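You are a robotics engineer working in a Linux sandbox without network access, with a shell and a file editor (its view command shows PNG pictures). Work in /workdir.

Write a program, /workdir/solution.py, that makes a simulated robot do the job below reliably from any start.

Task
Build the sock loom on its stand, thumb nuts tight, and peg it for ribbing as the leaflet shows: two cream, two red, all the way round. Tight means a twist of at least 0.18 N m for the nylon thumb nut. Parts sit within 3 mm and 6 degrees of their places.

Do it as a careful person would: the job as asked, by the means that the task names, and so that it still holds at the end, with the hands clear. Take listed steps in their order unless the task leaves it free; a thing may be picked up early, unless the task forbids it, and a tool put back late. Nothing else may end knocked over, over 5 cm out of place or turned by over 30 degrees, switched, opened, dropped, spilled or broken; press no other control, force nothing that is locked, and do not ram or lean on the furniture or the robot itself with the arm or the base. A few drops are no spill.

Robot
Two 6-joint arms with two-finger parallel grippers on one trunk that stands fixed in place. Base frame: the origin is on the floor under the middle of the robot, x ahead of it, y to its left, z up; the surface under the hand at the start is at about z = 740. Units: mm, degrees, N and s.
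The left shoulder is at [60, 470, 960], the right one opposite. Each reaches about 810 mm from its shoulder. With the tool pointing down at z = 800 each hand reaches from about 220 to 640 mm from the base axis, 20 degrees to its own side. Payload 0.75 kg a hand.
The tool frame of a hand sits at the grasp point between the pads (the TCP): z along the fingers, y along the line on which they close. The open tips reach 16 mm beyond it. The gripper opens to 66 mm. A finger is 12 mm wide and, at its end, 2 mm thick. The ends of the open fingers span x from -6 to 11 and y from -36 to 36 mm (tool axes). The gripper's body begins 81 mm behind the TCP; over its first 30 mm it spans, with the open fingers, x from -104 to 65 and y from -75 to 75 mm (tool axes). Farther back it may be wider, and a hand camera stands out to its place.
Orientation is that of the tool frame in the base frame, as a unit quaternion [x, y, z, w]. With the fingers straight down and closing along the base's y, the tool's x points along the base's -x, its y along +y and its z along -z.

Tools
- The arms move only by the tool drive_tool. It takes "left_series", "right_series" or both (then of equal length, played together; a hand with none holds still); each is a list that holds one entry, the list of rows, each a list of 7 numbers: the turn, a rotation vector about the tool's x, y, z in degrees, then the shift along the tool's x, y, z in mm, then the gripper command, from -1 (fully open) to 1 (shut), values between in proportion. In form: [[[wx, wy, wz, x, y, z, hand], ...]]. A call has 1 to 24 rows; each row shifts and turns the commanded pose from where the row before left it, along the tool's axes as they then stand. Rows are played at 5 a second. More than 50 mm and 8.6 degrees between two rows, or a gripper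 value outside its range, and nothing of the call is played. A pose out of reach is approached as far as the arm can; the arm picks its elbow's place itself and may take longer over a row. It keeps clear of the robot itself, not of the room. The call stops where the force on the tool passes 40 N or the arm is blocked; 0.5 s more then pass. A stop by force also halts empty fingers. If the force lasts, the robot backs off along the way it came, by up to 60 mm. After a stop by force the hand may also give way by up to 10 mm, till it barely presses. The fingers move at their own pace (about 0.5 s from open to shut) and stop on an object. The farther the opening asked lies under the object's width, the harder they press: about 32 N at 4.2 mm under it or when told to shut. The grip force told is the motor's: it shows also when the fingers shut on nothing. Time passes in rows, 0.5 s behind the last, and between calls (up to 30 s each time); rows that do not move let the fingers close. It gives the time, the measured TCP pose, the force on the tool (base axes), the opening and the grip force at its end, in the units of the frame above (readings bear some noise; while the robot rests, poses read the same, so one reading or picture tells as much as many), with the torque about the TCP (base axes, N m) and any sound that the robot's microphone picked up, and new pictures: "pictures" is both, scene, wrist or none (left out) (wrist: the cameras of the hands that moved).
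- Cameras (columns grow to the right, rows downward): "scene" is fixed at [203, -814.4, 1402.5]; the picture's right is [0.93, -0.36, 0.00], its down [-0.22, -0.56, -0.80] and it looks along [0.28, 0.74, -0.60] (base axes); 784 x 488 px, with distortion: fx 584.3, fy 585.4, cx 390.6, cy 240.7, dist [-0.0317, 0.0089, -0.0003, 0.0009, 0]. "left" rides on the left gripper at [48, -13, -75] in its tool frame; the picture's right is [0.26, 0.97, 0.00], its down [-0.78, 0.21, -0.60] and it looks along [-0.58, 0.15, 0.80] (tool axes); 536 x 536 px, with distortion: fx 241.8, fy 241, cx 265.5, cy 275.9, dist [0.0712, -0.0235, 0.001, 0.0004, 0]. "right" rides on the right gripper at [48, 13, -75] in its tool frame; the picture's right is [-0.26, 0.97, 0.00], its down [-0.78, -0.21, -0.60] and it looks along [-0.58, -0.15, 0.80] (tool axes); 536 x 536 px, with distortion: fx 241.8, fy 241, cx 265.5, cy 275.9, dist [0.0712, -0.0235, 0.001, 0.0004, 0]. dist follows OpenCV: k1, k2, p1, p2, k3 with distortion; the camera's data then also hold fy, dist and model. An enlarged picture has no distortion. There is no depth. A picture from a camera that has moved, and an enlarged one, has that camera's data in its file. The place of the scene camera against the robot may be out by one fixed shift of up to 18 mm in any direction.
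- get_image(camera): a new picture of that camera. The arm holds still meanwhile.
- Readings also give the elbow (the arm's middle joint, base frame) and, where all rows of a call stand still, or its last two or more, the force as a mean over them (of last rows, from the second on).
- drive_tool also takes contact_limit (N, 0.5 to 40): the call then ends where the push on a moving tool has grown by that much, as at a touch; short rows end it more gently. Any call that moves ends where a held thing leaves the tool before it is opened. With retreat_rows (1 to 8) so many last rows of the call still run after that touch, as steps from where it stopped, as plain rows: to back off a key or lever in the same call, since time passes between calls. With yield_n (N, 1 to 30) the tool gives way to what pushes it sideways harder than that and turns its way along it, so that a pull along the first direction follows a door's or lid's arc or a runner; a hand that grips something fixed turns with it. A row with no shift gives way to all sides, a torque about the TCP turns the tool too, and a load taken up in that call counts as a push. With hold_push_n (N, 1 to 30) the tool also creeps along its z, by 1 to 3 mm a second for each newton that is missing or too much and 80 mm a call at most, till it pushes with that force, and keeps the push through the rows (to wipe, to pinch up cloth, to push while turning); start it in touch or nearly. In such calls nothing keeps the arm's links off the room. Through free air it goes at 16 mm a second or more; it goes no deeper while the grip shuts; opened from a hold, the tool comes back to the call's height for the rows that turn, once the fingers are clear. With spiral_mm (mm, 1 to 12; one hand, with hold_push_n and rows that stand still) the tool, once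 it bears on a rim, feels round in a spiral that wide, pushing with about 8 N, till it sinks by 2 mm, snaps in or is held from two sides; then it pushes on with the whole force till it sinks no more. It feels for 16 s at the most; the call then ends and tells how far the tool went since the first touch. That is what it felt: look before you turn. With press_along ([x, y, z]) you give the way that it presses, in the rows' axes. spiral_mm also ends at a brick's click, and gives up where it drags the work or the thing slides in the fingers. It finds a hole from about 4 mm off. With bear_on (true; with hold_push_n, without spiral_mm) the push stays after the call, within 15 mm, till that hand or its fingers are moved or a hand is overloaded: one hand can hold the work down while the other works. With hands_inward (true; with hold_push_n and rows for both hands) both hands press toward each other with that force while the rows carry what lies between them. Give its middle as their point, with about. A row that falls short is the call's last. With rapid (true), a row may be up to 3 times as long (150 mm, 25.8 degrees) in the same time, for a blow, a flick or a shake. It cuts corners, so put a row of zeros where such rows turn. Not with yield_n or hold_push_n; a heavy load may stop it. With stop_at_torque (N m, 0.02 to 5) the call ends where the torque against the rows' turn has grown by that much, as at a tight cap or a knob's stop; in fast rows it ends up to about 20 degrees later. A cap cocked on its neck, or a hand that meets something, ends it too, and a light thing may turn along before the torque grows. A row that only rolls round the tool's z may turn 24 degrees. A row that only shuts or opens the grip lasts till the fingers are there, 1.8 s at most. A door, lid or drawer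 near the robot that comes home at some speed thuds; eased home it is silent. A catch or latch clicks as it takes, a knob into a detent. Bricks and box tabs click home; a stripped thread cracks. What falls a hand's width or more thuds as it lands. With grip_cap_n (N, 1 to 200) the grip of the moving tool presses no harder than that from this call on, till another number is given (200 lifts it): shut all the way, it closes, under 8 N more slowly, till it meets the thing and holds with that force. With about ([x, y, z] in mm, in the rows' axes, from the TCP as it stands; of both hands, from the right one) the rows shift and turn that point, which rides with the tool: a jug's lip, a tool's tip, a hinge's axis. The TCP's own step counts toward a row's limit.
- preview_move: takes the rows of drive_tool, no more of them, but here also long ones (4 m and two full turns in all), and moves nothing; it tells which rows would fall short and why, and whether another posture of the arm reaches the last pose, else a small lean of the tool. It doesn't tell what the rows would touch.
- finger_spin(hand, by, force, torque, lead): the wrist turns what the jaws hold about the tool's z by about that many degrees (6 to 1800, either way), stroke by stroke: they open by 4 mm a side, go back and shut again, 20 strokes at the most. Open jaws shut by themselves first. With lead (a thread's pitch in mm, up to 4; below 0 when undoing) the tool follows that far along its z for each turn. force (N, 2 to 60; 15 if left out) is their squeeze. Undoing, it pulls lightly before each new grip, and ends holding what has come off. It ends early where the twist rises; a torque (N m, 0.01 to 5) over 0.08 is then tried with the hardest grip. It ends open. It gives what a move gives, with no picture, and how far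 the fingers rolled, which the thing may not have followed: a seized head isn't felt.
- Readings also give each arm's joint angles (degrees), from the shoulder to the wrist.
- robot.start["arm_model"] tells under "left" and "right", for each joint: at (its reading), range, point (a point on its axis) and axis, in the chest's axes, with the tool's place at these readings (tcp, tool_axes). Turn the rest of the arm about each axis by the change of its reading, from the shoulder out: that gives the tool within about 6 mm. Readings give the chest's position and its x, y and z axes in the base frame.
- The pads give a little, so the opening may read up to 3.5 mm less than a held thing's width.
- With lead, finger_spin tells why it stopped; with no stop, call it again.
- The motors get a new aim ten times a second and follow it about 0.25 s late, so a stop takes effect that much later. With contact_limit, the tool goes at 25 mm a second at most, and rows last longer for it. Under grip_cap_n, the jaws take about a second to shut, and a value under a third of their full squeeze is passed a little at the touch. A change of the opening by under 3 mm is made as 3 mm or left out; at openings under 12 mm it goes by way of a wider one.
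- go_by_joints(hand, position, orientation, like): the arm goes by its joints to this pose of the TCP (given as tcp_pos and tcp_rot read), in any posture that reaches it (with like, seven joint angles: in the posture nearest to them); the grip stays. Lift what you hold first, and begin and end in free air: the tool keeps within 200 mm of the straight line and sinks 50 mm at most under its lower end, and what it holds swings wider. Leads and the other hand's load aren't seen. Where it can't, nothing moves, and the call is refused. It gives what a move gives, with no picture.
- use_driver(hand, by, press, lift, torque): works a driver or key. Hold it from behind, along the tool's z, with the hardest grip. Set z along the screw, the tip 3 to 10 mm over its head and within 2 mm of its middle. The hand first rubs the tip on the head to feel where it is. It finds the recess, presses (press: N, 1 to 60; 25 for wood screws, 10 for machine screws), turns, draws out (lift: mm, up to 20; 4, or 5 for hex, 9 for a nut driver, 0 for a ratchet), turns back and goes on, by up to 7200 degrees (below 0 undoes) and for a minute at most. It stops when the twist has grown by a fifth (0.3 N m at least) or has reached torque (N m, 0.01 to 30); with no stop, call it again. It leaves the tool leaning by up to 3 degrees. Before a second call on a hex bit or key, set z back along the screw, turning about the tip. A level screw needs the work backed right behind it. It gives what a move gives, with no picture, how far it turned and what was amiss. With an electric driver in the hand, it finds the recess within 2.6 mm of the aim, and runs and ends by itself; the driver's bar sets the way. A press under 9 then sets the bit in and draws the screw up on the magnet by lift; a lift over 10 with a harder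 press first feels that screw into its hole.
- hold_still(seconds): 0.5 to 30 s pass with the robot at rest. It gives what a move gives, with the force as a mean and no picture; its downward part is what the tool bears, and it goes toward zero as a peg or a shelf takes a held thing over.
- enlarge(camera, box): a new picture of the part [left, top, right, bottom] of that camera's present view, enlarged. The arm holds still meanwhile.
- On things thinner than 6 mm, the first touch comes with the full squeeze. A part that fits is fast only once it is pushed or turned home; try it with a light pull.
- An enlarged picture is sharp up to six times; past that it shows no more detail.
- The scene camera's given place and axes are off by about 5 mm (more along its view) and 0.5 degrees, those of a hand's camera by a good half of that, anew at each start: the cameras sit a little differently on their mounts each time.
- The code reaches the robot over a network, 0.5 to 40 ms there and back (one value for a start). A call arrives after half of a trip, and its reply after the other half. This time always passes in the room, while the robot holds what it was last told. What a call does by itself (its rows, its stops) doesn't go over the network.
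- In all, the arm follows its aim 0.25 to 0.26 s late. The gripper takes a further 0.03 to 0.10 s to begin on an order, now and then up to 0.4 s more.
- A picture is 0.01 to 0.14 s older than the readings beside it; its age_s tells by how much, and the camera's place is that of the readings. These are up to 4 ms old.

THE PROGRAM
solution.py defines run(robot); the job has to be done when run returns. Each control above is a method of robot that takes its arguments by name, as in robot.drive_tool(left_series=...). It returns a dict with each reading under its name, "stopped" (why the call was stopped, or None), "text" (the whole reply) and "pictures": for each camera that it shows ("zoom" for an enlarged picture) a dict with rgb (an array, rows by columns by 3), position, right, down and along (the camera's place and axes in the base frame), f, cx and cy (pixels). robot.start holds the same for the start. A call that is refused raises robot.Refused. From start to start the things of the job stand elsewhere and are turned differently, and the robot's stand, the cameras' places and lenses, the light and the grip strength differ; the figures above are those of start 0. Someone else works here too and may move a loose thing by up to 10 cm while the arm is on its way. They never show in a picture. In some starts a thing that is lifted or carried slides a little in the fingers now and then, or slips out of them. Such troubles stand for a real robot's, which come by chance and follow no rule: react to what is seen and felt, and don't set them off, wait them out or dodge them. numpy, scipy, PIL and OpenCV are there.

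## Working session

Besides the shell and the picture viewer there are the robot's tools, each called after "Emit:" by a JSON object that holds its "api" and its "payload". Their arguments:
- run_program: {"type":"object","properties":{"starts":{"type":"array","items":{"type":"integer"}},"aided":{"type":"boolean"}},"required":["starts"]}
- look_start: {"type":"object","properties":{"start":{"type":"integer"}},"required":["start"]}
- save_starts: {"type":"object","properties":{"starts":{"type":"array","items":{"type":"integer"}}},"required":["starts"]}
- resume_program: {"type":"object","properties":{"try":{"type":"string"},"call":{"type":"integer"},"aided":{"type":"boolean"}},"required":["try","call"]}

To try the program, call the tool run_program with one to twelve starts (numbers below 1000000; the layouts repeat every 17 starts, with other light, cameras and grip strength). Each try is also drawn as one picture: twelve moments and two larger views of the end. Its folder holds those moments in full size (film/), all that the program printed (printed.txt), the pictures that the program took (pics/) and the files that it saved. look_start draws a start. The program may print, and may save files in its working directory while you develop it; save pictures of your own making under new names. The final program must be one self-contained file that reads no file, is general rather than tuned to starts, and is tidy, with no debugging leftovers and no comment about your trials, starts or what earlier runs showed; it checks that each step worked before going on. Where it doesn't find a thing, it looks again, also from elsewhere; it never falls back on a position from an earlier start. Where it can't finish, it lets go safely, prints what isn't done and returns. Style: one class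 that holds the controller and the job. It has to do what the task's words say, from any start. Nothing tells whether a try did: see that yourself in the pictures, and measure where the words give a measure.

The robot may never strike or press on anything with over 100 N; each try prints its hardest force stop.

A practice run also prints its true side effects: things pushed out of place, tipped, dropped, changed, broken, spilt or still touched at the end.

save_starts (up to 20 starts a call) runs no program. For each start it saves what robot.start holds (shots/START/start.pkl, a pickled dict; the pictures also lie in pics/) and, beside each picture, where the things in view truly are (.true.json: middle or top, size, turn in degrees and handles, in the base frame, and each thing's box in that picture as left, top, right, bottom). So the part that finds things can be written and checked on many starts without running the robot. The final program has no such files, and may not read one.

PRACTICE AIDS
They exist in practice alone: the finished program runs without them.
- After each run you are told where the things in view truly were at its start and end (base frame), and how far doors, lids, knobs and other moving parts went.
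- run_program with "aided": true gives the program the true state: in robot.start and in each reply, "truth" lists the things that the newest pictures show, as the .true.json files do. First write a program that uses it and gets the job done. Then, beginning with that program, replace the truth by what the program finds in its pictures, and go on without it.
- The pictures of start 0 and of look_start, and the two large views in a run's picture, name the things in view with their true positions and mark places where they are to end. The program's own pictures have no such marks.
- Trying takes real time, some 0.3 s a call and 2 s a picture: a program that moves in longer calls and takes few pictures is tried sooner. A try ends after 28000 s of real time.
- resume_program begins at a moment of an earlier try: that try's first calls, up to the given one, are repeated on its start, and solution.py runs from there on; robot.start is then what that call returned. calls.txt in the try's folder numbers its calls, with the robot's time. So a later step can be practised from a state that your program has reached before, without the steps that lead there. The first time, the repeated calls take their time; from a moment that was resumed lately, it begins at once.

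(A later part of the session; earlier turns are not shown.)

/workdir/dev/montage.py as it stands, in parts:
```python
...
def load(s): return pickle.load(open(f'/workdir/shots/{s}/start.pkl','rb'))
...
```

View /workdir/out/m0.png

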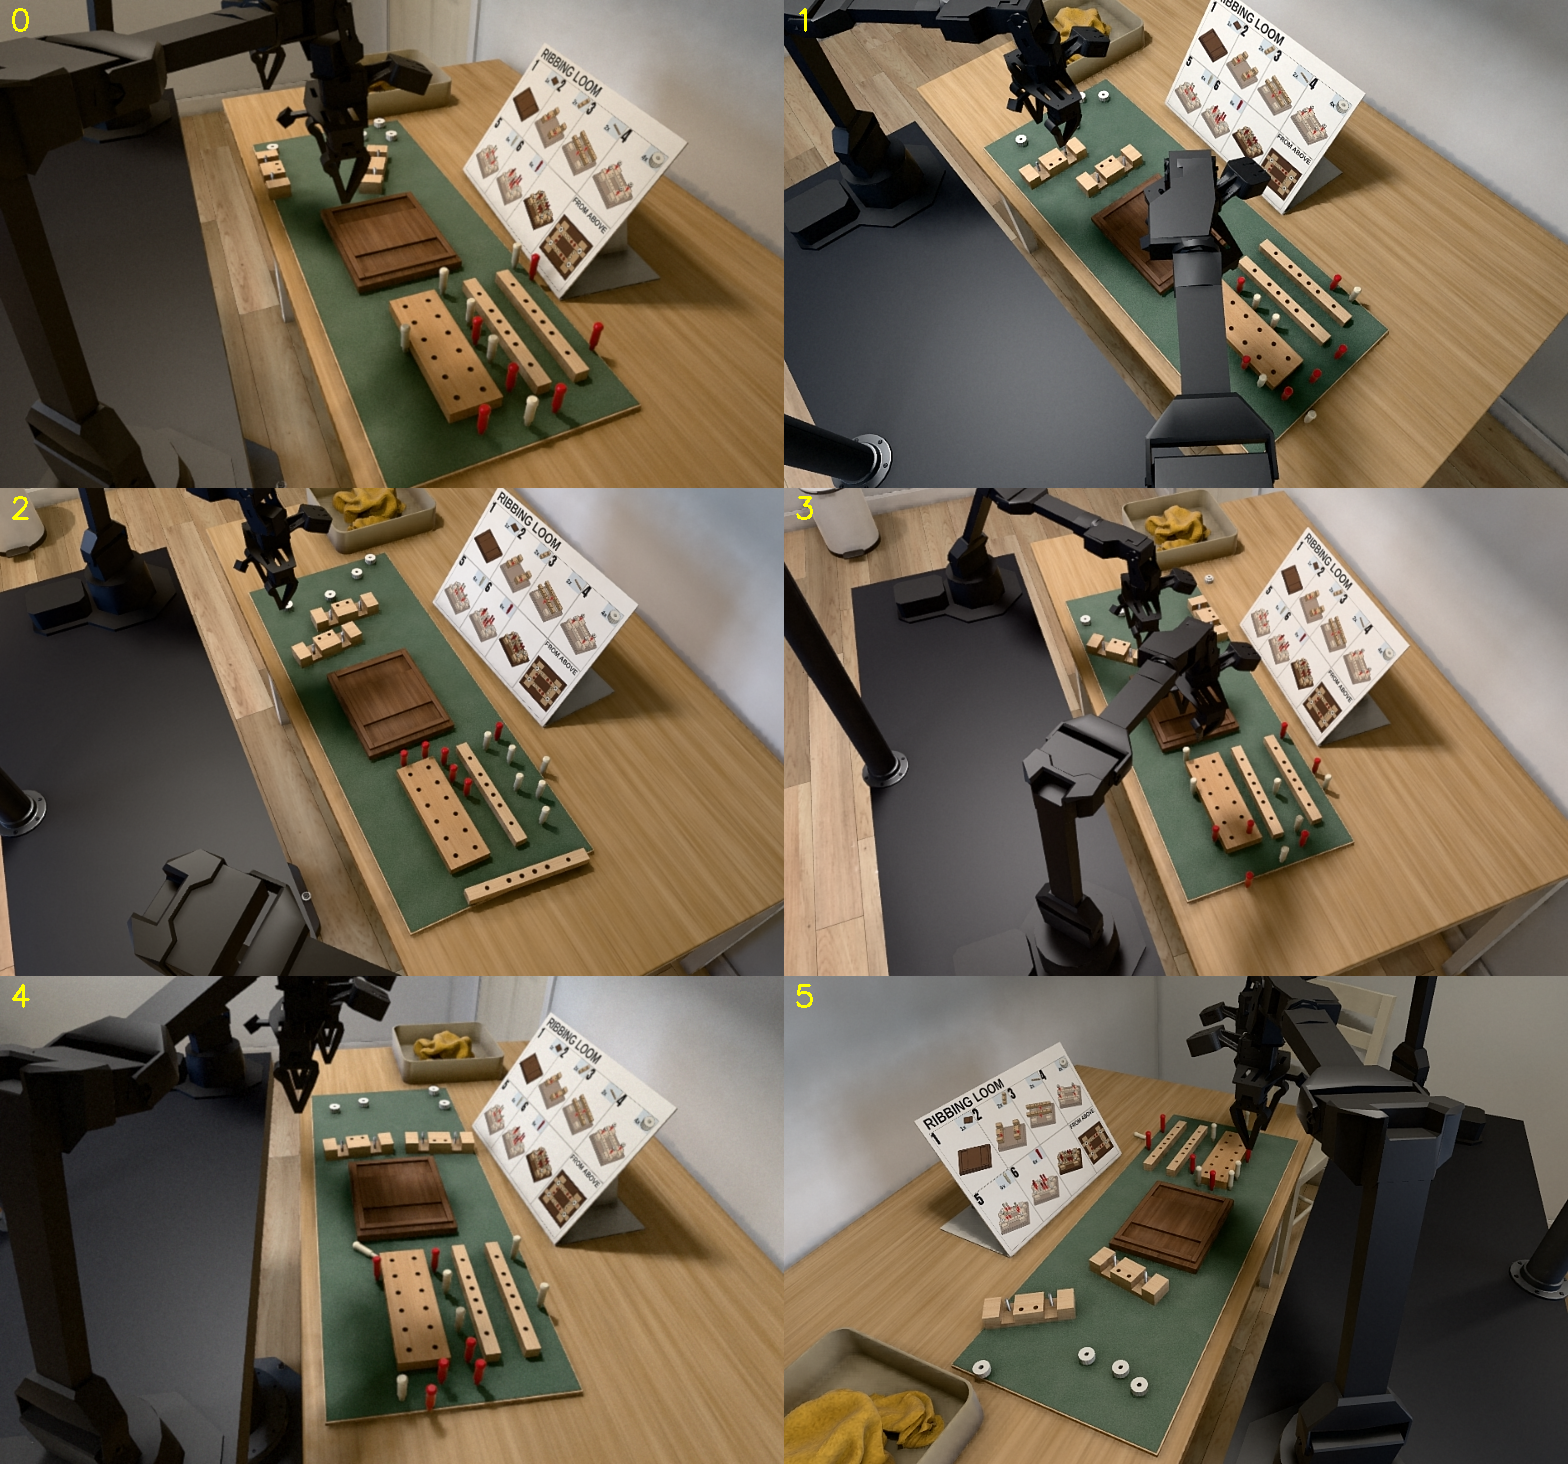

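View /workdir/out/m1.png

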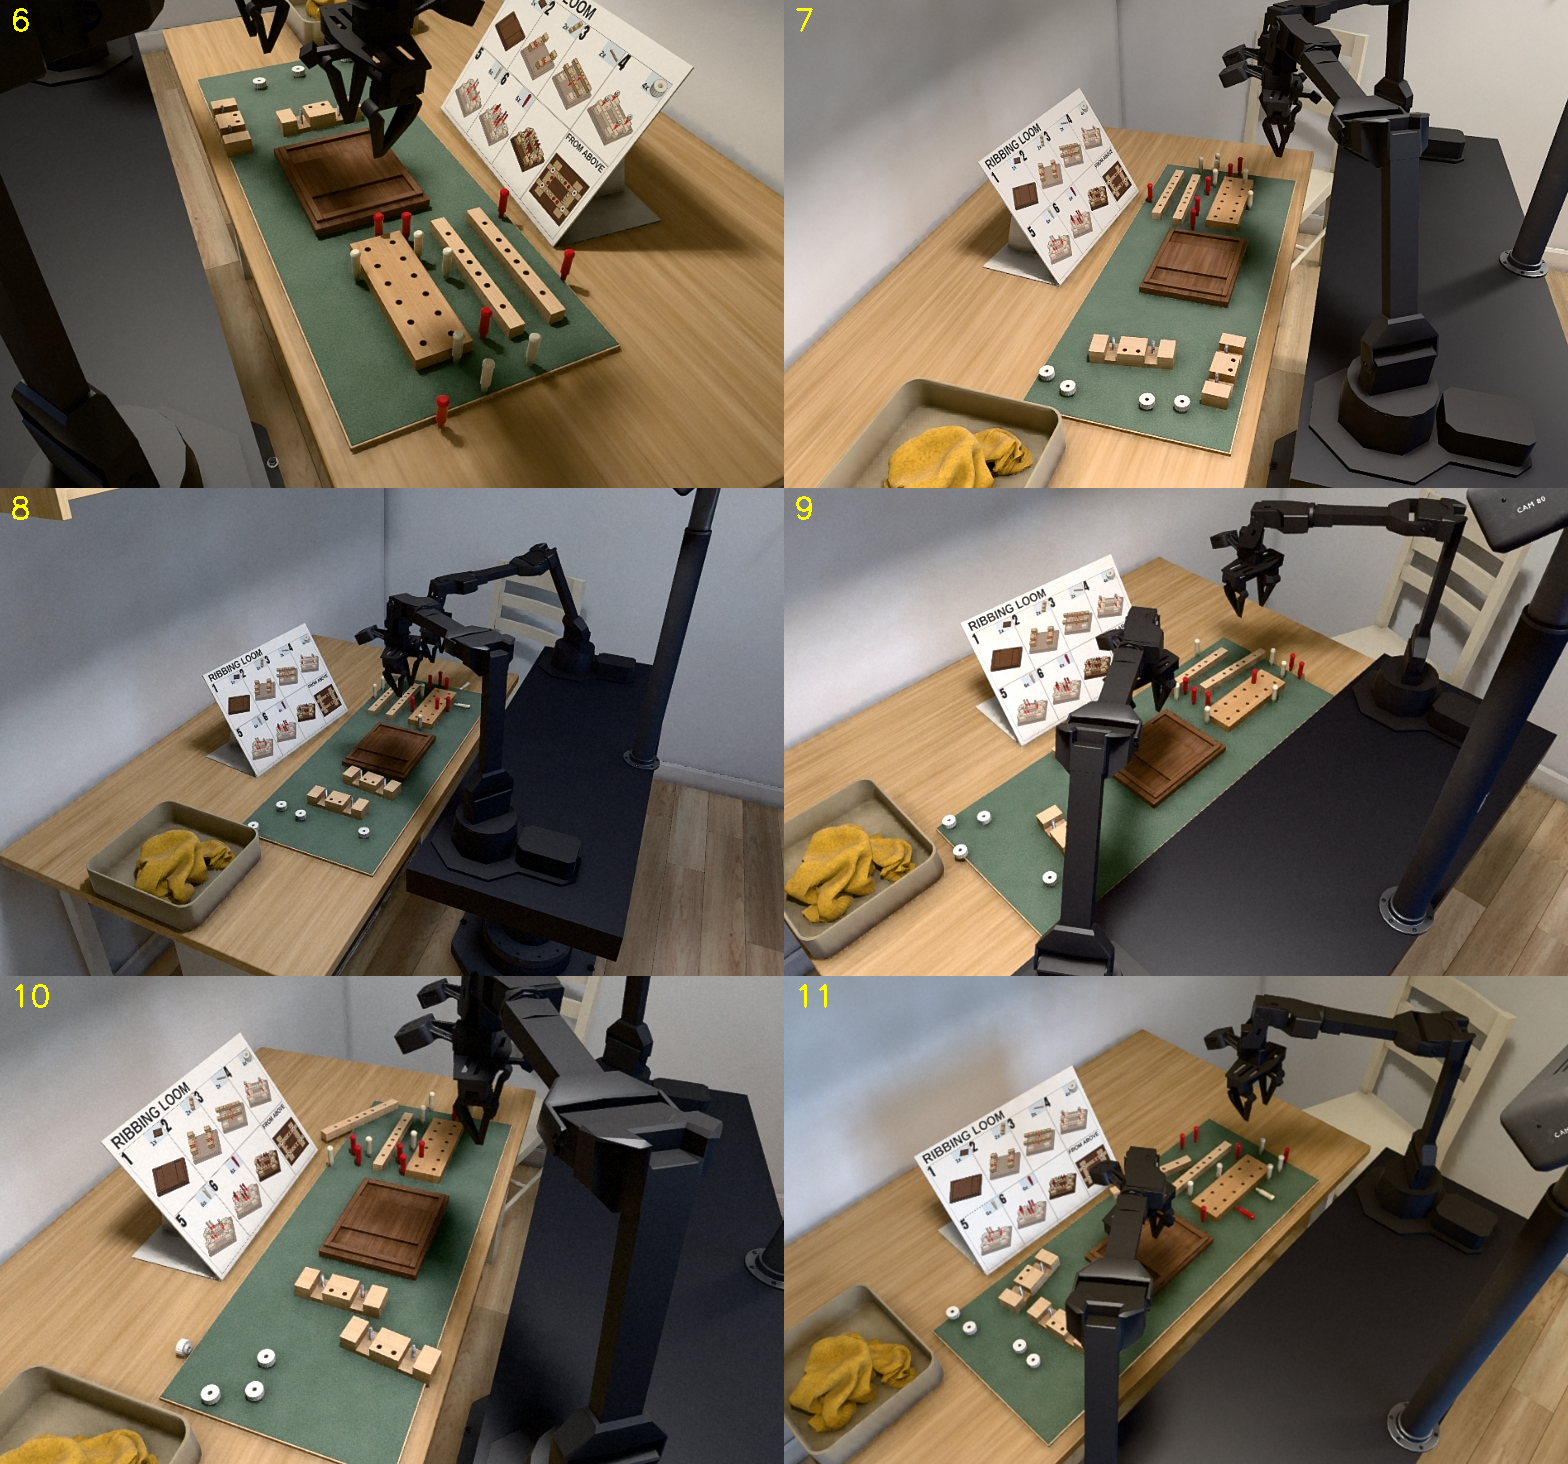

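View /workdir/out/m2.png

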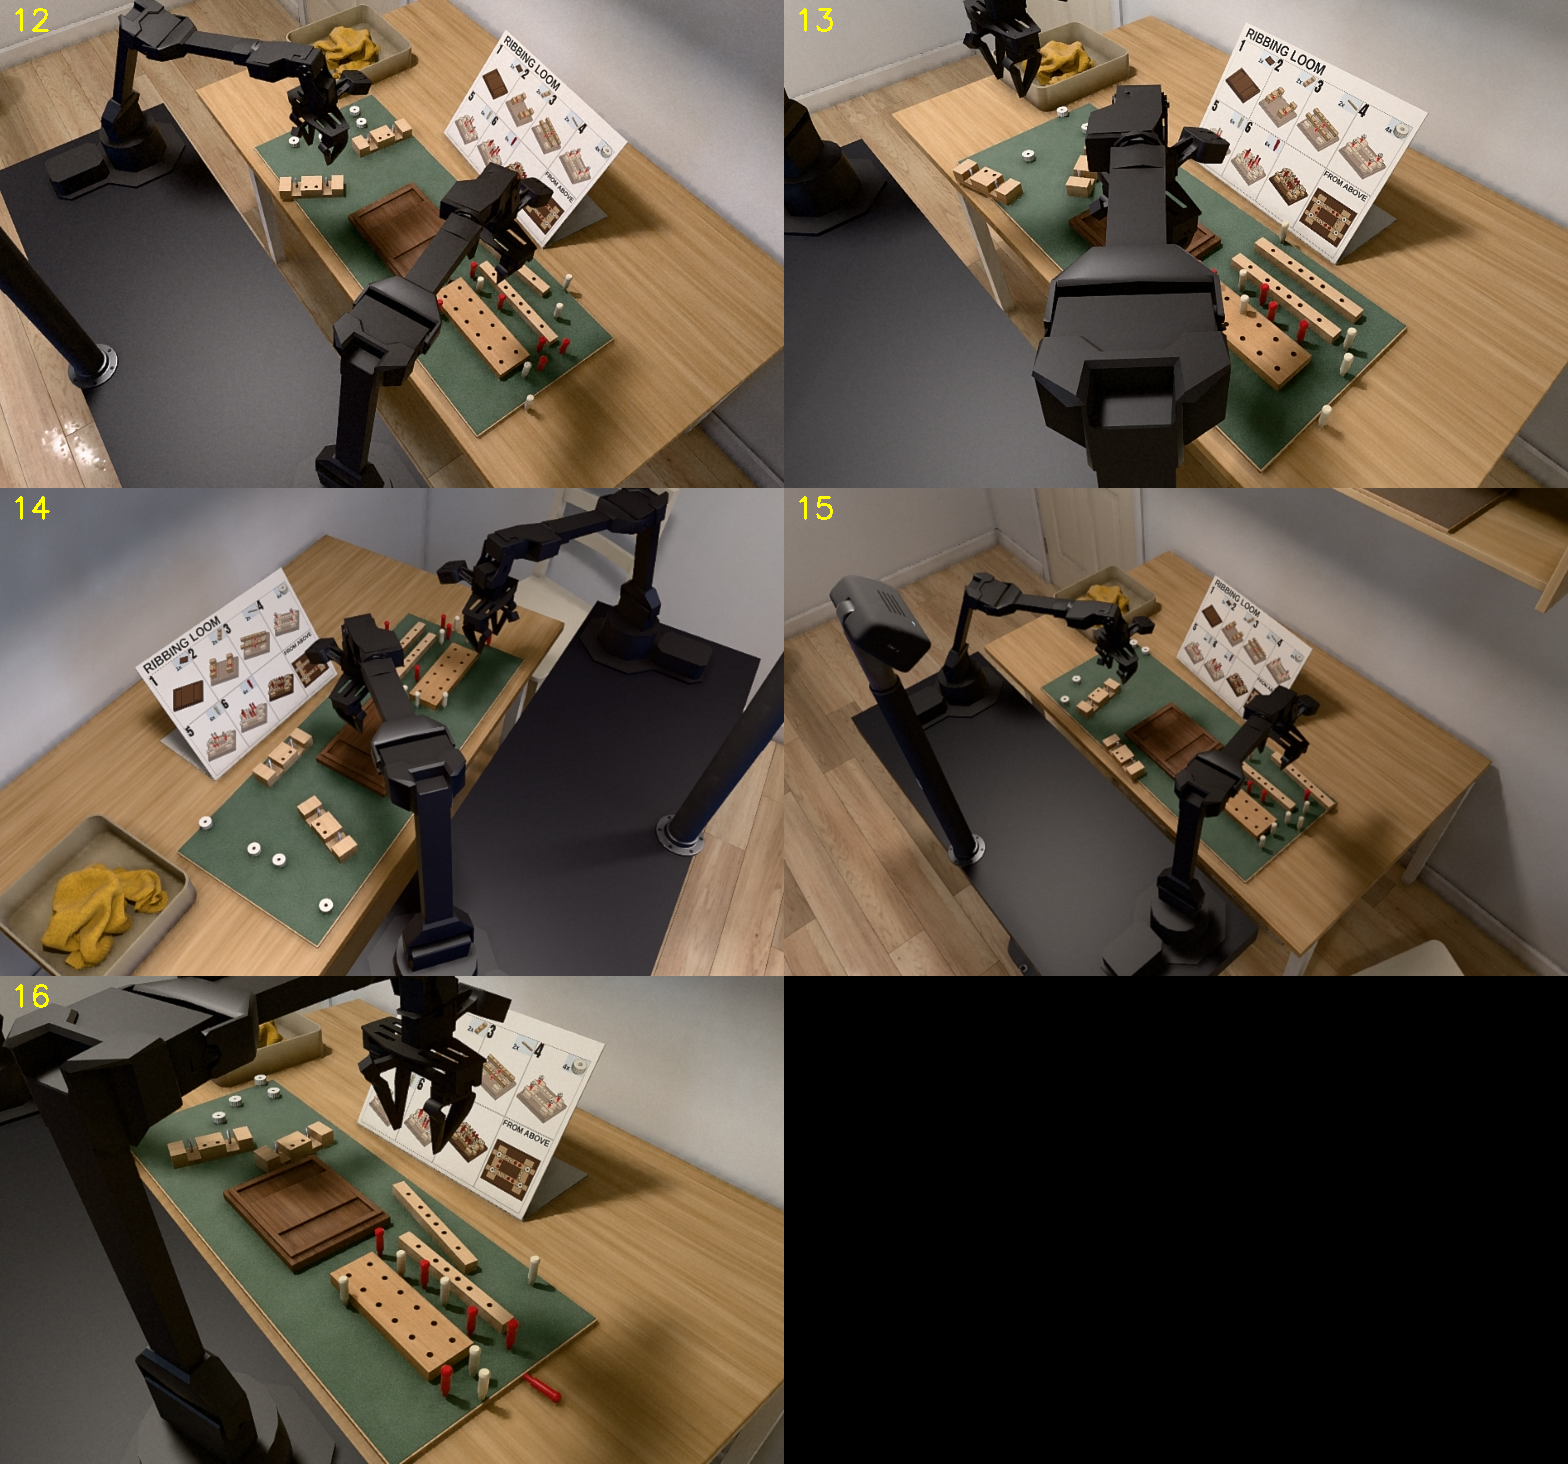

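```bash
cd /workdir; cat > dev/truth.py <<'E'
import json,pickle
def things(s):
    out={}
    for c in ['scene','left','right']:
        d=json.load(open(f'/workdir/shots/{s}/pics/000_{c}.true.json'))
        for t in d['things']:
            out[(t['name'],tuple(t['centre']))]=t
    return list(out.values())
if __name__=='__main__':
  for s in range(17):
    T=things(s)
    print('S',s,len(T), ' | '.join(f"{t['name'].split()[-1]} {t['centre'][0]:.0f},{t['centre'][1]:.0f},{t['centre'][2]:.0f} y{t['yaw']:.0f}" for t in T if 'peg' not in t['name']))
    print('    ',' '.join(f"{t['name'][0]}({t['centre'][0]:.0f},{t['centre'][1]:.0f}"+(f",z{t['centre'][2]:.0f},T{t['tilt']},y{t['yaw']:.0f}" if t['tilt'] else f",{t['foot_top_z'][0]:.0f}")+")" for t in T if 'peg' in t['name']))
E
python3 dev/truth.py
```

```text
S 0 16 bar 337,250,768 y179 | bar 539,195,768 y-26 | rail 565,-305,759 y-90 | rail 625,-305,759 y-90
     k(419,-282,749) k(524,-344,749) p(674,-375,749) p(459,-442,749) k(520,-191,749) k(520,-452,749) p(525,-397,749) p(564,-448,749) k(529,-268,749) k(660,-176,749) p(520,-305,749) p(673,-211,749)
S 1 16 bar 450,260,768 y-90 | bar 367,360,768 y90 | rail 515,-205,759 y-90 | rail 575,-205,759 y-90
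     k(396,-115,755) k(366,-294,749) p(610,-251,749) p(442,-349,749) k(386,-390,740) k(619,-292,749) p(510,-349,749) p(382,-338,749) k(465,-181,749) k(463,-231,749) p(467,-136,749) p(367,-252,749)
S 2 16 bar 427,216,768 y-83 | bar 500,295,768 y-90 | rail 565,-255,759 y-90 | rail 542,-425,759 y-5
     k(610,-162,749) k(616,-267,749) p(519,-161,749) p(516,-201,749) k(645,-297,749) k(685,-252,740) p(492,-134,749) p(526,-238,749) k(622,-345,749) k(636,-208,749) p(641,-152,749) p(447,-135,749)
S 3 16 bar 345,227,768 y-130 | bar 595,258,768 y-178 | rail 491,-257,759 y88 | rail 575,-255,759 y-90
     k(472,-417,749) k(528,-273,749) p(390,-438,740) p(524,-400,749) k(529,-367,749) k(382,-136,749) p(434,-345,755) p(634,-251,740) k(368,-213,749) k(635,-296,740) p(367,-330,749) p(608,-147,749)
S 4 16 bar 550,236,768 y84 | bar 370,243,768 y-86 | rail 515,-205,759 y-90 | rail 575,-205,759 y-90
     k(355,-73,z755,T88,y-136) k(475,-182,749) p(484,-349,749) p(368,-138,749) k(609,-120,749) k(478,-258,749) p(435,-341,749) p(411,-378,749) k(618,-228,749) k(376,-359,749) p(466,-132,749) p(480,-313,749)
S 5 16 bar 453,195,768 y-102 | bar 571,333,768 y-57 | rail 515,-255,759 y-90 | rail 575,-255,759 y-90
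     k(657,-284,z746,T88,y90) k(369,-146,749) p(611,-227,749) p(614,-321,749) k(367,-189,749) k(475,-329,749) p(472,-173,749) p(424,-403,749) k(421,-444,740) k(441,-132,749) p(407,-129,749) p(366,-273,749)
S 6 16 bar 450,210,768 y-90 | bar 293,237,768 y178 | rail 515,-255,759 y-90 | rail 575,-255,759 y-90
     k(428,-372,749) k(460,-194,749) p(424,-138,749) p(475,-353,749) k(507,-410,749) k(481,-240,749) p(617,-158,749) p(628,-306,749) k(439,-421,749) k(367,-196,749) p(461,-151,749) p(374,-439,740)
S 7 16 bar 313,362,768 y-2 | bar 481,363,768 y-81 | rail 523,-193,759 y92 | rail 575,-205,759 y-90
     k(524,-341,749) k(366,-197,749) p(441,-326,749) p(423,-368,749) k(396,-295,755) k(481,-336,749) p(612,-166,749) p(484,-137,749) k(485,-372,749) k(473,-285,749) p(480,-77,749) p(481,-240,749)
S 8 16 bar 411,287,768 y-96 | bar 450,395,768 y-90 | rail 515,-155,759 y-90 | rail 575,-155,759 y-90
     k(612,-205,749) k(612,-146,749) p(471,-120,749) p(371,-166,749) k(340,-213,z755,T88,y83) k(476,-213,749) p(456,-321,749) p(396,-137,755) k(407,-27,749) k(381,-356,z746,T88,y168) p(477,-283,749) p(420,-286,749)
S 9 16 bar 542,58,768 y4 | bar 359,260,768 y82 | rail 457,-373,759 y-94 | rail 525,-305,759 y-90
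     k(491,-195,749) k(316,-352,749) p(492,-227,749) p(384,-359,755) k(407,-465,749) k(383,-183,749) p(452,-214,749) p(323,-471,749) k(356,-442,749) k(574,-362,749) p(416,-224,749) p(364,-493,740)
S 10 16 bar 450,210,768 y-90 | bar 336,290,768 y-97 | rail 515,-255,759 y-90 | rail 622,-317,759 y-120
     k(617,-127,749) k(475,-423,749) p(407,-386,749) p(459,-149,749) k(380,-441,740) k(551,-187,749) p(435,-201,755) p(479,-185,749) k(477,-353,749) k(465,-241,749) p(561,-149,749) p(587,-183,749)
S 11 16 bar 566,208,768 y-168 | bar 430,237,768 y-83 | rail 515,-305,759 y-90 | rail 586,-199,759 y-107
     k(344,-343,z755,T88,y-91) k(368,-391,749) p(371,-469,749) p(342,-262,z755,T88,y98) k(365,-435,749) k(476,-217,749) p(593,-378,749) p(601,-333,749) k(462,-311,749) k(438,-456,749) p(402,-177,749) p(472,-401,749)
S 12 16 bar 370,208,768 y58 | bar 600,251,768 y85 | rail 565,-305,759 y-90 | rail 621,-211,759 y-84
     k(482,-177,749) k(675,-336,749) p(504,-445,749) p(531,-413,749) k(611,-376,749) k(435,-488,740) p(529,-294,749) p(566,-442,749) k(471,-437,749) k(519,-237,749) p(531,-200,749) p(416,-232,749)
S 13 16 bar 514,291,768 y128 | bar 334,394,768 y-163 | rail 565,-205,759 y-90 | rail 625,-205,759 y-90
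     k(667,-116,749) k(437,-391,740) p(530,-190,749) p(520,-280,749) k(564,-338,749) k(523,-362,749) p(417,-144,749) p(483,-79,749) k(484,-188,755) k(526,-146,749) p(484,-115,755) p(512,-224,749)
S 14 16 bar 397,317,768 y-108 | bar 590,221,768 y-2 | rail 515,-205,759 y-90 | rail 562,-229,759 y90 | nut 493,433,757 y-79
     k(422,-80,749) p(376,-373,749) p(510,-364,749) k(457,-81,749) k(476,-377,749) p(618,-117,749) p(479,-339,749) k(483,-308,749) k(365,-114,749) p(468,-157,749) p(624,-259,749)
S 15 16 bar 373,246,768 y-80 | bar 286,18,768 y-6 | rail 515,-305,759 y-90 | rail 603,-372,759 y86
     k(553,-224,749) k(472,-434,749) p(468,-300,749) p(562,-422,749) k(370,-439,749) k(420,-432,749) p(422,-176,749) p(373,-187,749) k(532,-445,749) k(485,-466,749) p(477,-255,749) p(475,-346,749)
S 16 16 bar 463,80,768 y95 | bar 340,177,768 y76 | rail 465,-355,759 y-90 | rail 522,-244,759 y81
     k(555,-427,749) k(320,-293,749) p(428,-337,749) p(331,-492,749) k(414,-301,749) k(363,-523,749) p(435,-557,z746,T88,y10) p(419,-243,749) k(428,-380,749) k(378,-491,749) p(445,-490,749) p(420,-442,749)
```

```bash
cd /workdir; cat > solution.py <<'E'
import numpy as np, cv2
def run(robot):
    print([m for m in dir(robot) if not m.startswith('_')])
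    print(robot.start.get('truth'))
    def z(name,cam,box):
        r=robot.enlarge(camera=cam,box=box)
        p=r['pictures']['zoom']
        print(name,{k:(v if k!='rgb' else v.shape) for k,v in p.items()})
        print(r['text'])
        cv2.imwrite(name+'.png',p['rgb'][:,:,::-1])
    z('leaf','scene',[410,10,660,270])
    z('leaf2','scene',[500,170,600,260])
    z('leaf3','scene',[410,130,540,230])
    z('leaf4','scene',[440,40,640,180])
E
```

```text
(no output)
```

Emit:
{"api": "run_program", "payload": {"starts": [13], "aided": true}}

```text
start 13: the program ran to its end; ended at 0 s after 4 calls; force stops 0; side effects: none; picture: runs/002_start13/film.png
truly, at the start (base frame, mm): loom cross bar middle [514.0, 291.0, 768.0], turned 128.0 degrees; loom cross bar middle [334.0, 394.0, 768.0], turned -163.0 degrees; loom rail middle [565.0, -205.0, 759.0], turned -90.0 degrees; loom rail middle [625.0, -205.0, 759.0], turned -90.0 degrees; knit peg middle [667.0, -116.0, 775.0], turned -125.0 degrees; knit peg middle [437.0, -391.0, 766.0], turned 68.0 degrees; purl peg middle [530.0, -190.0, 775.0], turned -159.0 degrees; purl peg middle [520.0, -280.0, 775.0], turned 174.0 degrees; knit peg middle [564.0, -338.0, 775.0], turned 99.0 degrees; knit peg middle [523.0, -362.0, 775.0], turned -69.0 degrees; purl peg middle [417.0, -144.0, 775.0], turned -142.0 degrees; purl peg middle [483.0, -79.0, 775.0], turned 178.0 degrees; knit peg middle [484.0, -188.0, 781.0], turned -27.0 degrees; knit peg middle [526.0, -146.0, 775.0], turned 57.0 degrees; purl peg middle [484.0, -115.0, 781.0], turned -90.0 degrees; purl peg middle [512.0, -224.0, 775.0], turned -41.0 degrees
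truly, at the end (base frame, mm): loom cross bar middle [514.0, 291.0, 768.0], turned 128.0 degrees; loom cross bar middle [334.0, 394.0, 768.0], turned -163.0 degrees; loom rail middle [565.0, -205.0, 759.0], turned -90.0 degrees; loom rail middle [625.0, -205.0, 759.0], turned -90.0 degrees; knit peg middle [667.0, -116.0, 775.0], turned -125.0 degrees; knit peg middle [437.0, -391.0, 766.0], turned 68.0 degrees; purl peg middle [530.0, -190.0, 775.0], turned -159.0 degrees; purl peg middle [520.0, -280.0, 775.0], turned 174.0 degrees; knit peg middle [564.0, -338.0, 775.0], turned 99.0 degrees; knit peg middle [523.0, -362.0, 775.0], turned -69.0 degrees; purl peg middle [417.0, -144.0, 775.0], turned -142.0 degrees; purl peg middle [483.0, -79.0, 775.0], turned 178.0 degrees; knit peg middle [484.0, -188.0, 781.0], turned -27.0 degrees; knit peg middle [526.0, -146.0, 775.0], turned 57.0 degrees; purl peg middle [484.0, -115.0, 781.0], turned -90.0 degrees; purl peg middle [512.0, -224.0, 775.0], turned -41.0 degrees
9.0, 802.0]}, {'name': 'purl peg', 'centre': [520.0, -280.0, 775.0], 'size': [14.0, 14.0, 53.0], 'yaw': 174.0, 'tilt': 0, 'foot_top_z': [749.0, 802.0]}, {'name': 'knit peg', 'centre': [564.0, -338.0, 775.0], 'size': [14.0, 14.0, 53.0], 'yaw': 99.0, 'tilt': 0, 'foot_top_z': [749.0, 802.0]}, {'name': 'knit peg', 'centre': [523.0, -362.0, 775.0], 'size': [14.0, 14.0, 53.0], 'yaw': -69.0, 'tilt': 0, 'foot_top_z': [749.0, 802.0]}, {'name': 'purl peg', 'centre': [417.0, -144.0, 775.0], 'size': [14.0, 14.0, 53.0], 'yaw': -142.0, 'tilt': 0, 'foot_top_z': [749.0, 802.0]}, {'name': 'purl peg', 'centre': [483.0, -79.0, 775.0], 'size': [14.0, 14.0, 53.0], 'yaw': 178.0, 'tilt': 0, 'foot_top_z': [749.0, 802.0]}, {'name': 'knit peg', 'centre': [484.0, -188.0, 781.0],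 'size': [14.0, 14.0, 53.0], 'yaw': -27.0, 'tilt': 0, 'foot_top_z': [755.0, 808.0]}, {'name': 'knit peg', 'centre': [526.0, -146.0, 775.0], 'size': [14.0, 14.0, 53.0], 'yaw': 57.0, 'tilt': 0, 'foot_top_z': [749.0, 802.0]}, {'name': 'purl peg', 'centre': [484.0, -115.0, 781.0], 'size': [14.0, 14.0, 53.0], 'yaw': -90.0, 'tilt': 0, 'foot_top_z': [755.0, 808.0]}, {'name': 'purl peg', 'centre': [512.0, -224.0, 775.0], 'size': [14.0, 14.0, 53.0], 'yaw': -41.0, 'tilt': 0, 'foot_top_z': [749.0, 802.0]}]
leaf {'position': array([  37.7, -517.9, 1516.1]), 'right': array([ 0.7463, -0.6656,  0.    ]), 'down': array([-0.4792, -0.5373, -0.694 ]), 'along': array([ 0.462 ,  0.5179, -0.7199]), 'f': 1038.0, 'cx': 120.3, 'cy': 433.4, 'age_s': 0.044, 'rgb': (488, 784, 3)}
1.86 times; it has an f, cx and cy of its own
leaf2 {'position': array([  37.7, -517.9, 1516.1]), 'right': array([ 0.7463, -0.6656,  0.    ]), 'down': array([-0.4792, -0.5373, -0.694 ]), 'along': array([ 0.462 ,  0.5179, -0.7199]), 'f': 3017.7, 'cx': -474.0, 'cy': 383.5, 'age_s': 0.074, 'rgb': (488, 784, 3)}
5.42 times; it has an f, cx and cy of its own
leaf3 {'position': array([  37.7, -517.9, 1516.1]), 'right': array([ 0.7463, -0.6656,  0.    ]), 'down': array([-0.4792, -0.5373, -0.694 ]), 'along': array([ 0.462 ,  0.5179, -0.7199]), 'f': 2719.7, 'cx': -21.1, 'cy': 540.6, 'age_s': 0.047, 'rgb': (488, 784, 3)}
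4.88 times; it has an f, cx and cy of its own
leaf4 {'position': array([  37.7, -517.9, 1516.1]), 'right': array([ 0.7463, -0.6656,  0.    ]), 'down': array([-0.4792, -0.5373, -0.694 ]), 'along': array([ 0.462 ,  0.5179, -0.7199]), 'f': 1924.3, 'cx': -127.6, 'cy': 697.6, 'age_s': 0.087, 'rgb': (488, 784, 3)}
3.45 times; it has an f, cx and cy of its own
```

```bash
cd /workdir; ls -R runs/002_start13; cat runs/002_start13/calls.txt; head -c 600 runs/002_start13/printed.txt; python3 -c "
import cv2,numpy as np
d='runs/002_start13/'
ims=[cv2.imread(d+n+'.png') for n in ['leaf','leaf2','leaf3','leaf4']]
cv2.imwrite('out/a.png',np.vstack([np.hstack(ims[:2]),np.hstack(ims[2:])]))"
```

```text
runs/002_start13:
calls.txt
film
film.png
leaf.png
leaf2.png
leaf3.png
leaf4.png
pics
printed.txt
solution.py

runs/002_start13/film:
00_0s.png
01_0s.png
02_0s.png
03_0s.png
04_0s.png
05_0s.png
06_0s.png
07_0s.png
08_0s.png
09_0s.png
10_0s.png
11_0s.png

runs/002_start13/pics:
000_left.json
000_left.png
000_right.json
000_right.png
000_scene.json
000_scene.png
001_zoom.json
001_zoom.png
002_zoom.json
002_zoom.png
003_zoom.json
003_zoom.png
004_zoom.json
004_zoom.png
1 0.1 s enlarge
2 0.1 s enlarge
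3 0.1 s enlarge
4 0.2 s enlarge
['Refused', 'start']
[{'name': 'loom cross bar', 'centre': [514.0, 291.0, 768.0], 'size': [44.0, 150.0, 39.0], 'yaw': 128.0, 'tilt': 0, 'foot_top_z': [749.0, 788.0]}, {'name': 'loom cross bar', 'centre': [334.0, 394.0, 768.0], 'size': [44.0, 150.0, 39.0], 'yaw': -163.0, 'tilt': 0, 'foot_top_z': [749.0, 788.0]}, {'name': 'loom rail', 'centre': [565.0, -205.0, 759.0], 'size': [224.0, 22.0, 20.0], 'yaw': -90.0, 'tilt': 0, 'foot_top_z': [749.0, 769.0]}, {'name': 'loom rail', 'centre': [625.0, -205.0, 759.0], 'size': [224.0, 22.0, 20.0], 'yaw': -90.0, 'tilt': 0, 'foot_top_z': [749.0, 769.0]}, {'nam
```

View /workdir/out/a.png

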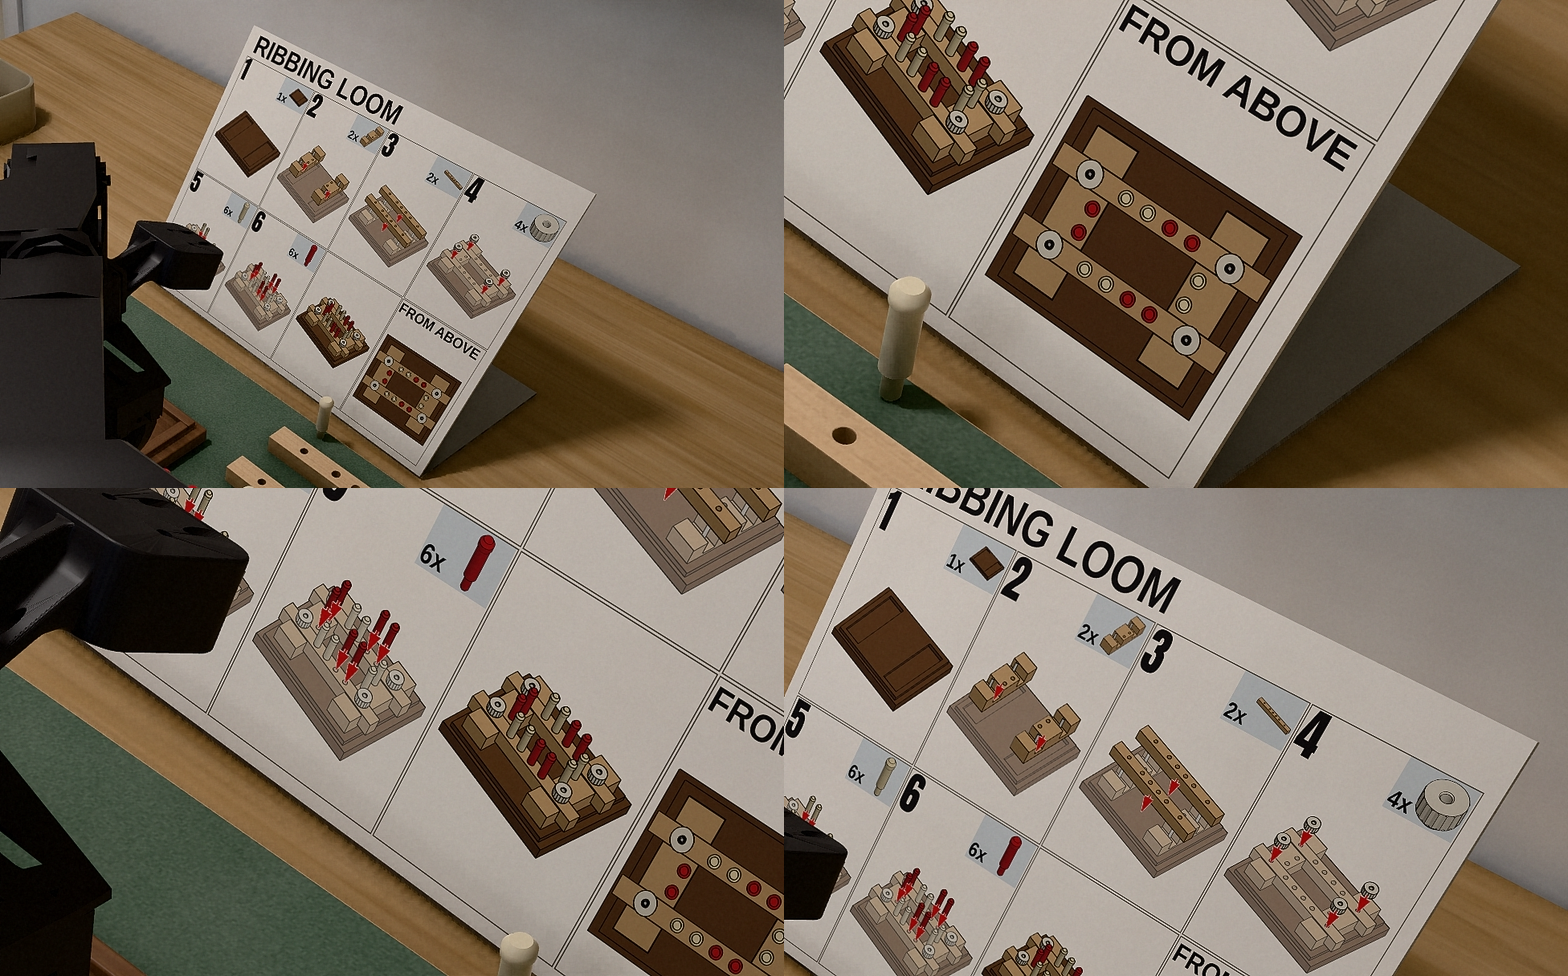

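Emit:
{"api": "look_start", "payload": {"start": 6}}

```text
time: 0.0
left_tcp_pos: [342.7, 84.4, 992.8]
left_tcp_rot: [0.001, 1.0, 0.01, -0.006]
left_wrist_force: [-0.7, 1.5, 0.3]
left_torque: [-0.04, -0.05, -0.01]
left_width: 66.0
left_grip_force: 0.1
left_joint angles: [53.8, 25.5, 0.0, 66.9, 0.0, 88.9, 53.6]
left_elbow: [167.9, 323.1, 1205.1]
right_tcp_pos: [368.3, -255.9, 1024.5]
right_tcp_rot: [0.003, 1.0, -0.006, -0.009]
right_wrist_force: [-0.7, 0.6, -0.2]
right_torque: [0.01, 0.0, -0.03]
right_width: 66.0
right_grip_force: 0.1
right_joint angles: [34.8, 4.1, 0.0, 91.7, 0.0, 85.4, 35.1]
right_elbow: [126.9, -424.0, 1254.7]
chest position: [-0.1, -0.1, 959.9]
chest axes: [[1.0, 0.0, 0.0], [0.0, 1.0, 0.0], [0.0, 0.0, 1.0]]
pictures: runs/003_start6/pics/000_scene.png, runs/003_start6/pics/000_right.png, runs/003_start6/pics/000_left.png
```

View /workdir/runs/002_start13/film.png

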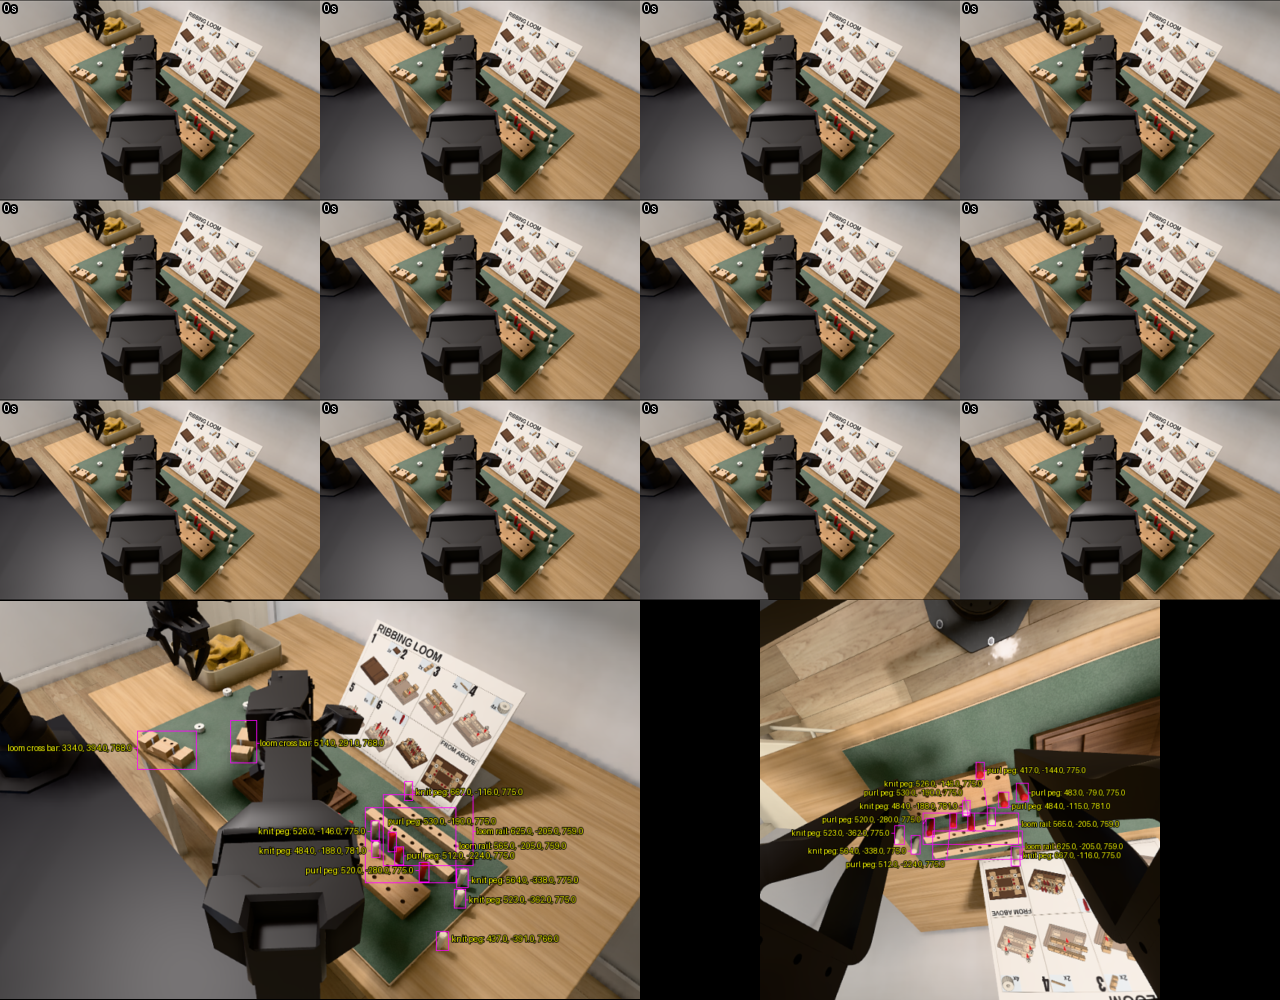

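```bash
cd /workdir; python3 - <<'E'
import pickle
for s in range(17):
    d=pickle.load(open(f'shots/{s}/start.pkl','rb'))
    p=d['pictures']
    print(s,d['left_tcp_pos'],d['right_tcp_pos'],d['left_tcp_rot'],d['chest position'],p['scene']['position'],p['scene']['f'],p['left']['f'],p['right']['f'],p['left']['cx'],p['left']['rgb'].shape,p['scene']['rgb'].shape, d['left_width'])
E
grep -l nut shots/*/pics/*.true.json; grep -h -o '{[^{]*nut[^}]*}' shots/*/pics/*.true.json | head; python3 -c "
import json;print([t for t in json.load(open('shots/14/pics/000_scene.true.json'))['things'] if 'nut' in t['name']])"
```

```text
0 [329.2, 130.0, 1022.5] [354.6, -220.7, 1018.5] [0.001, 1.0, 0.008, -0.006] [0.1, -0.2, 960.1] [ 203.  -814.4 1402.5] 584.3 241.8 241.8 265.5 (536, 536, 3) (488, 784, 3) 66.1
1 [309.9, 172.5, 1068.8] [321.9, -145.7, 1052.7] [0.001, 1.0, 0.008, -0.006] [-0.0, 0.0, 960.1] [  75.8 -392.5 1699.5] 529.9 241.8 241.8 265.5 (536, 536, 3) (488, 784, 3) 65.9
2 [323.9, 142.3, 1021.0] [310.2, -732.4, 1030.2] [0.002, 1.0, 0.009, -0.006] [0.0, 0.0, 960.0] [ 151.3 -723.6 1781.4] 635.2 241.8 241.8 265.5 (536, 536, 3) (488, 784, 3) 65.9
3 [347.6, 60.6, 962.6] [351.3, -226.2, 1017.0] [0.002, 1.0, 0.01, -0.007] [-0.1, -0.0, 960.3] [  65.1 -856.4 1888.5] 635.2 241.8 241.8 265.5 (536, 536, 3) (488, 784, 3) 65.9
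4 [320.7, 150.6, 1035.0] [275.2, -86.0, 1079.0] [0.001, 1.0, 0.009, -0.007] [0.1, 0.1, 960.0] [ 307.4 -727.5 1423.8] 524.0 241.8 241.8 265.5 (536, 536, 3) (488, 784, 3) 66.1
5 [271.3, 102.0, 1057.9] [370.8, -240.2, 989.1] [0.002, 1.0, 0.009, -0.006] [0.1, -0.1, 960.1] [ 128.5  756.3 1444.4] 506.1 241.8 241.8 265.5 (536, 536, 3) (488, 784, 3) 66.0
6 [342.7, 84.4, 992.8] [368.3, -255.9, 1024.5] [0.001, 1.0, 0.01, -0.006] [-0.1, -0.1, 959.9] [ 169.6 -773.7 1377. ] 635.2 241.8 241.8 265.5 (536, 536, 3) (488, 784, 3) 66.0
7 [279.2, 78.4, 1073.6] [320.8, -148.6, 1030.1] [0.003, 1.0, 0.009, -0.005] [0.0, 0.2, 960.0] [ 196.7 1137.8 1581. ] 635.2 241.8 241.8 265.5 (536, 536, 3) (488, 784, 3) 65.9
8 [346.0, 234.5, 1037.6] [398.7, -118.6, 963.0] [0.001, 1.0, 0.005, -0.008] [0.1, 0.1, 960.0] [-189.6 1471.9 1745.6] 635.2 241.8 241.8 265.5 (536, 536, 3) (488, 784, 3) 66.1
9 [349.4, 46.4, 962.6] [380.5, -305.6, 1022.4] [0.002, 1.0, 0.01, -0.007] [-0.0, -0.1, 960.1] [-293.3  668.2 1783.4] 635.2 241.8 241.8 265.5 (536, 536, 3) (488, 784, 3) 66.0
10 [271.5, 102.1, 1069.6] [318.6, -152.5, 1024.7] [0.001, 1.0, 0.01, -0.006] [-0.0, -0.1, 959.9] [ 173.1  761.2 1482.6] 552.3 241.8 241.8 265.5 (536, 536, 3) (488, 784, 3) 65.9
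11 [343.8, 79.5, 962.9] [343.2, -239.4, 1088.5] [0.001, 1.0, 0.01, -0.007] [-0.0, -0.0, 959.9] [-192.5  603.9 1889.9] 635.2 241.8 241.8 265.5 (536, 536, 3) (488, 784, 3) 66.0
12 [344.8, 79.1, 1021.5] [435.5, -313.5, 1017.2] [0.002, 1.0, 0.009, -0.006] [0.1, -0.1, 960.0] [ -37.2 -724.3 1915.8] 635.2 241.8 241.8 265.5 (536, 536, 3) (488, 784, 3) 66.0
13 [357.8, 217.5, 1066.7] [322.8, -142.6, 998.1] [0.002, 1.0, 0.007, -0.009] [0.1, -0.1, 959.9] [  37.7 -517.9 1516.1] 557.1 241.8 241.8 265.5 (536, 536, 3) (488, 784, 3) 65.9
14 [376.4, 180.2, 1000.7] [275.4, -85.5, 1045.5] [0.002, 1.0, 0.007, -0.008] [0.2, -0.1, 960.0] [ -61.   790.3 1837.1] 601.2 241.8 241.8 265.5 (536, 536, 3) (488, 784, 3) 66.0
15 [340.9, 91.7, 1013.1] [442.1, -374.9, 1006.1] [0.003, 1.0, 0.01, -0.007] [0.0, 0.0, 959.9] [-342.9 -909.5 2193.9] 635.2 241.8 241.8 265.5 (536, 536, 3) (488, 784, 3) 65.9
16 [346.9, 65.1, 1013.4] [388.3, -363.2, 1046.4] [0.003, 1.0, 0.01, -0.007] [0.0, -0.1, 960.1] [ 9.0000e-01 -8.1980e+02  1.4268e+03] 635.2 241.8 241.8 265.5 (536, 536, 3) (488, 784, 3) 66.1
shots/14/pics/000_left.true.json
shots/14/pics/000_right.true.json
shots/14/pics/000_scene.true.json
{"name": "nylon thumb nut", "centre": [493.0, 433.0, 757.0], "size": [26.0, 26.0, 16.0], "yaw": -79.0, "tilt": 0, "foot_top_z": [749.0, 765.0]}
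{"name": "nylon thumb nut", "centre": [493.0, 433.0, 757.0], "size": [26.0, 26.0, 16.0], "yaw": -79.0, "tilt": 0, "foot_top_z": [749.0, 765.0]}
{"name": "nylon thumb nut", "centre": [493.0, 433.0, 757.0], "size": [26.0, 26.0, 16.0], "yaw": -79.0, "tilt": 0, "foot_top_z": [749.0, 765.0], "box": [247, 354, 261, 368]}
[{'name': 'nylon thumb nut', 'centre': [493.0, 433.0, 757.0], 'size': [26.0, 26.0, 16.0], 'yaw': -79.0, 'tilt': 0, 'foot_top_z': [749.0, 765.0], 'box': [247, 354, 261, 368]}]
```

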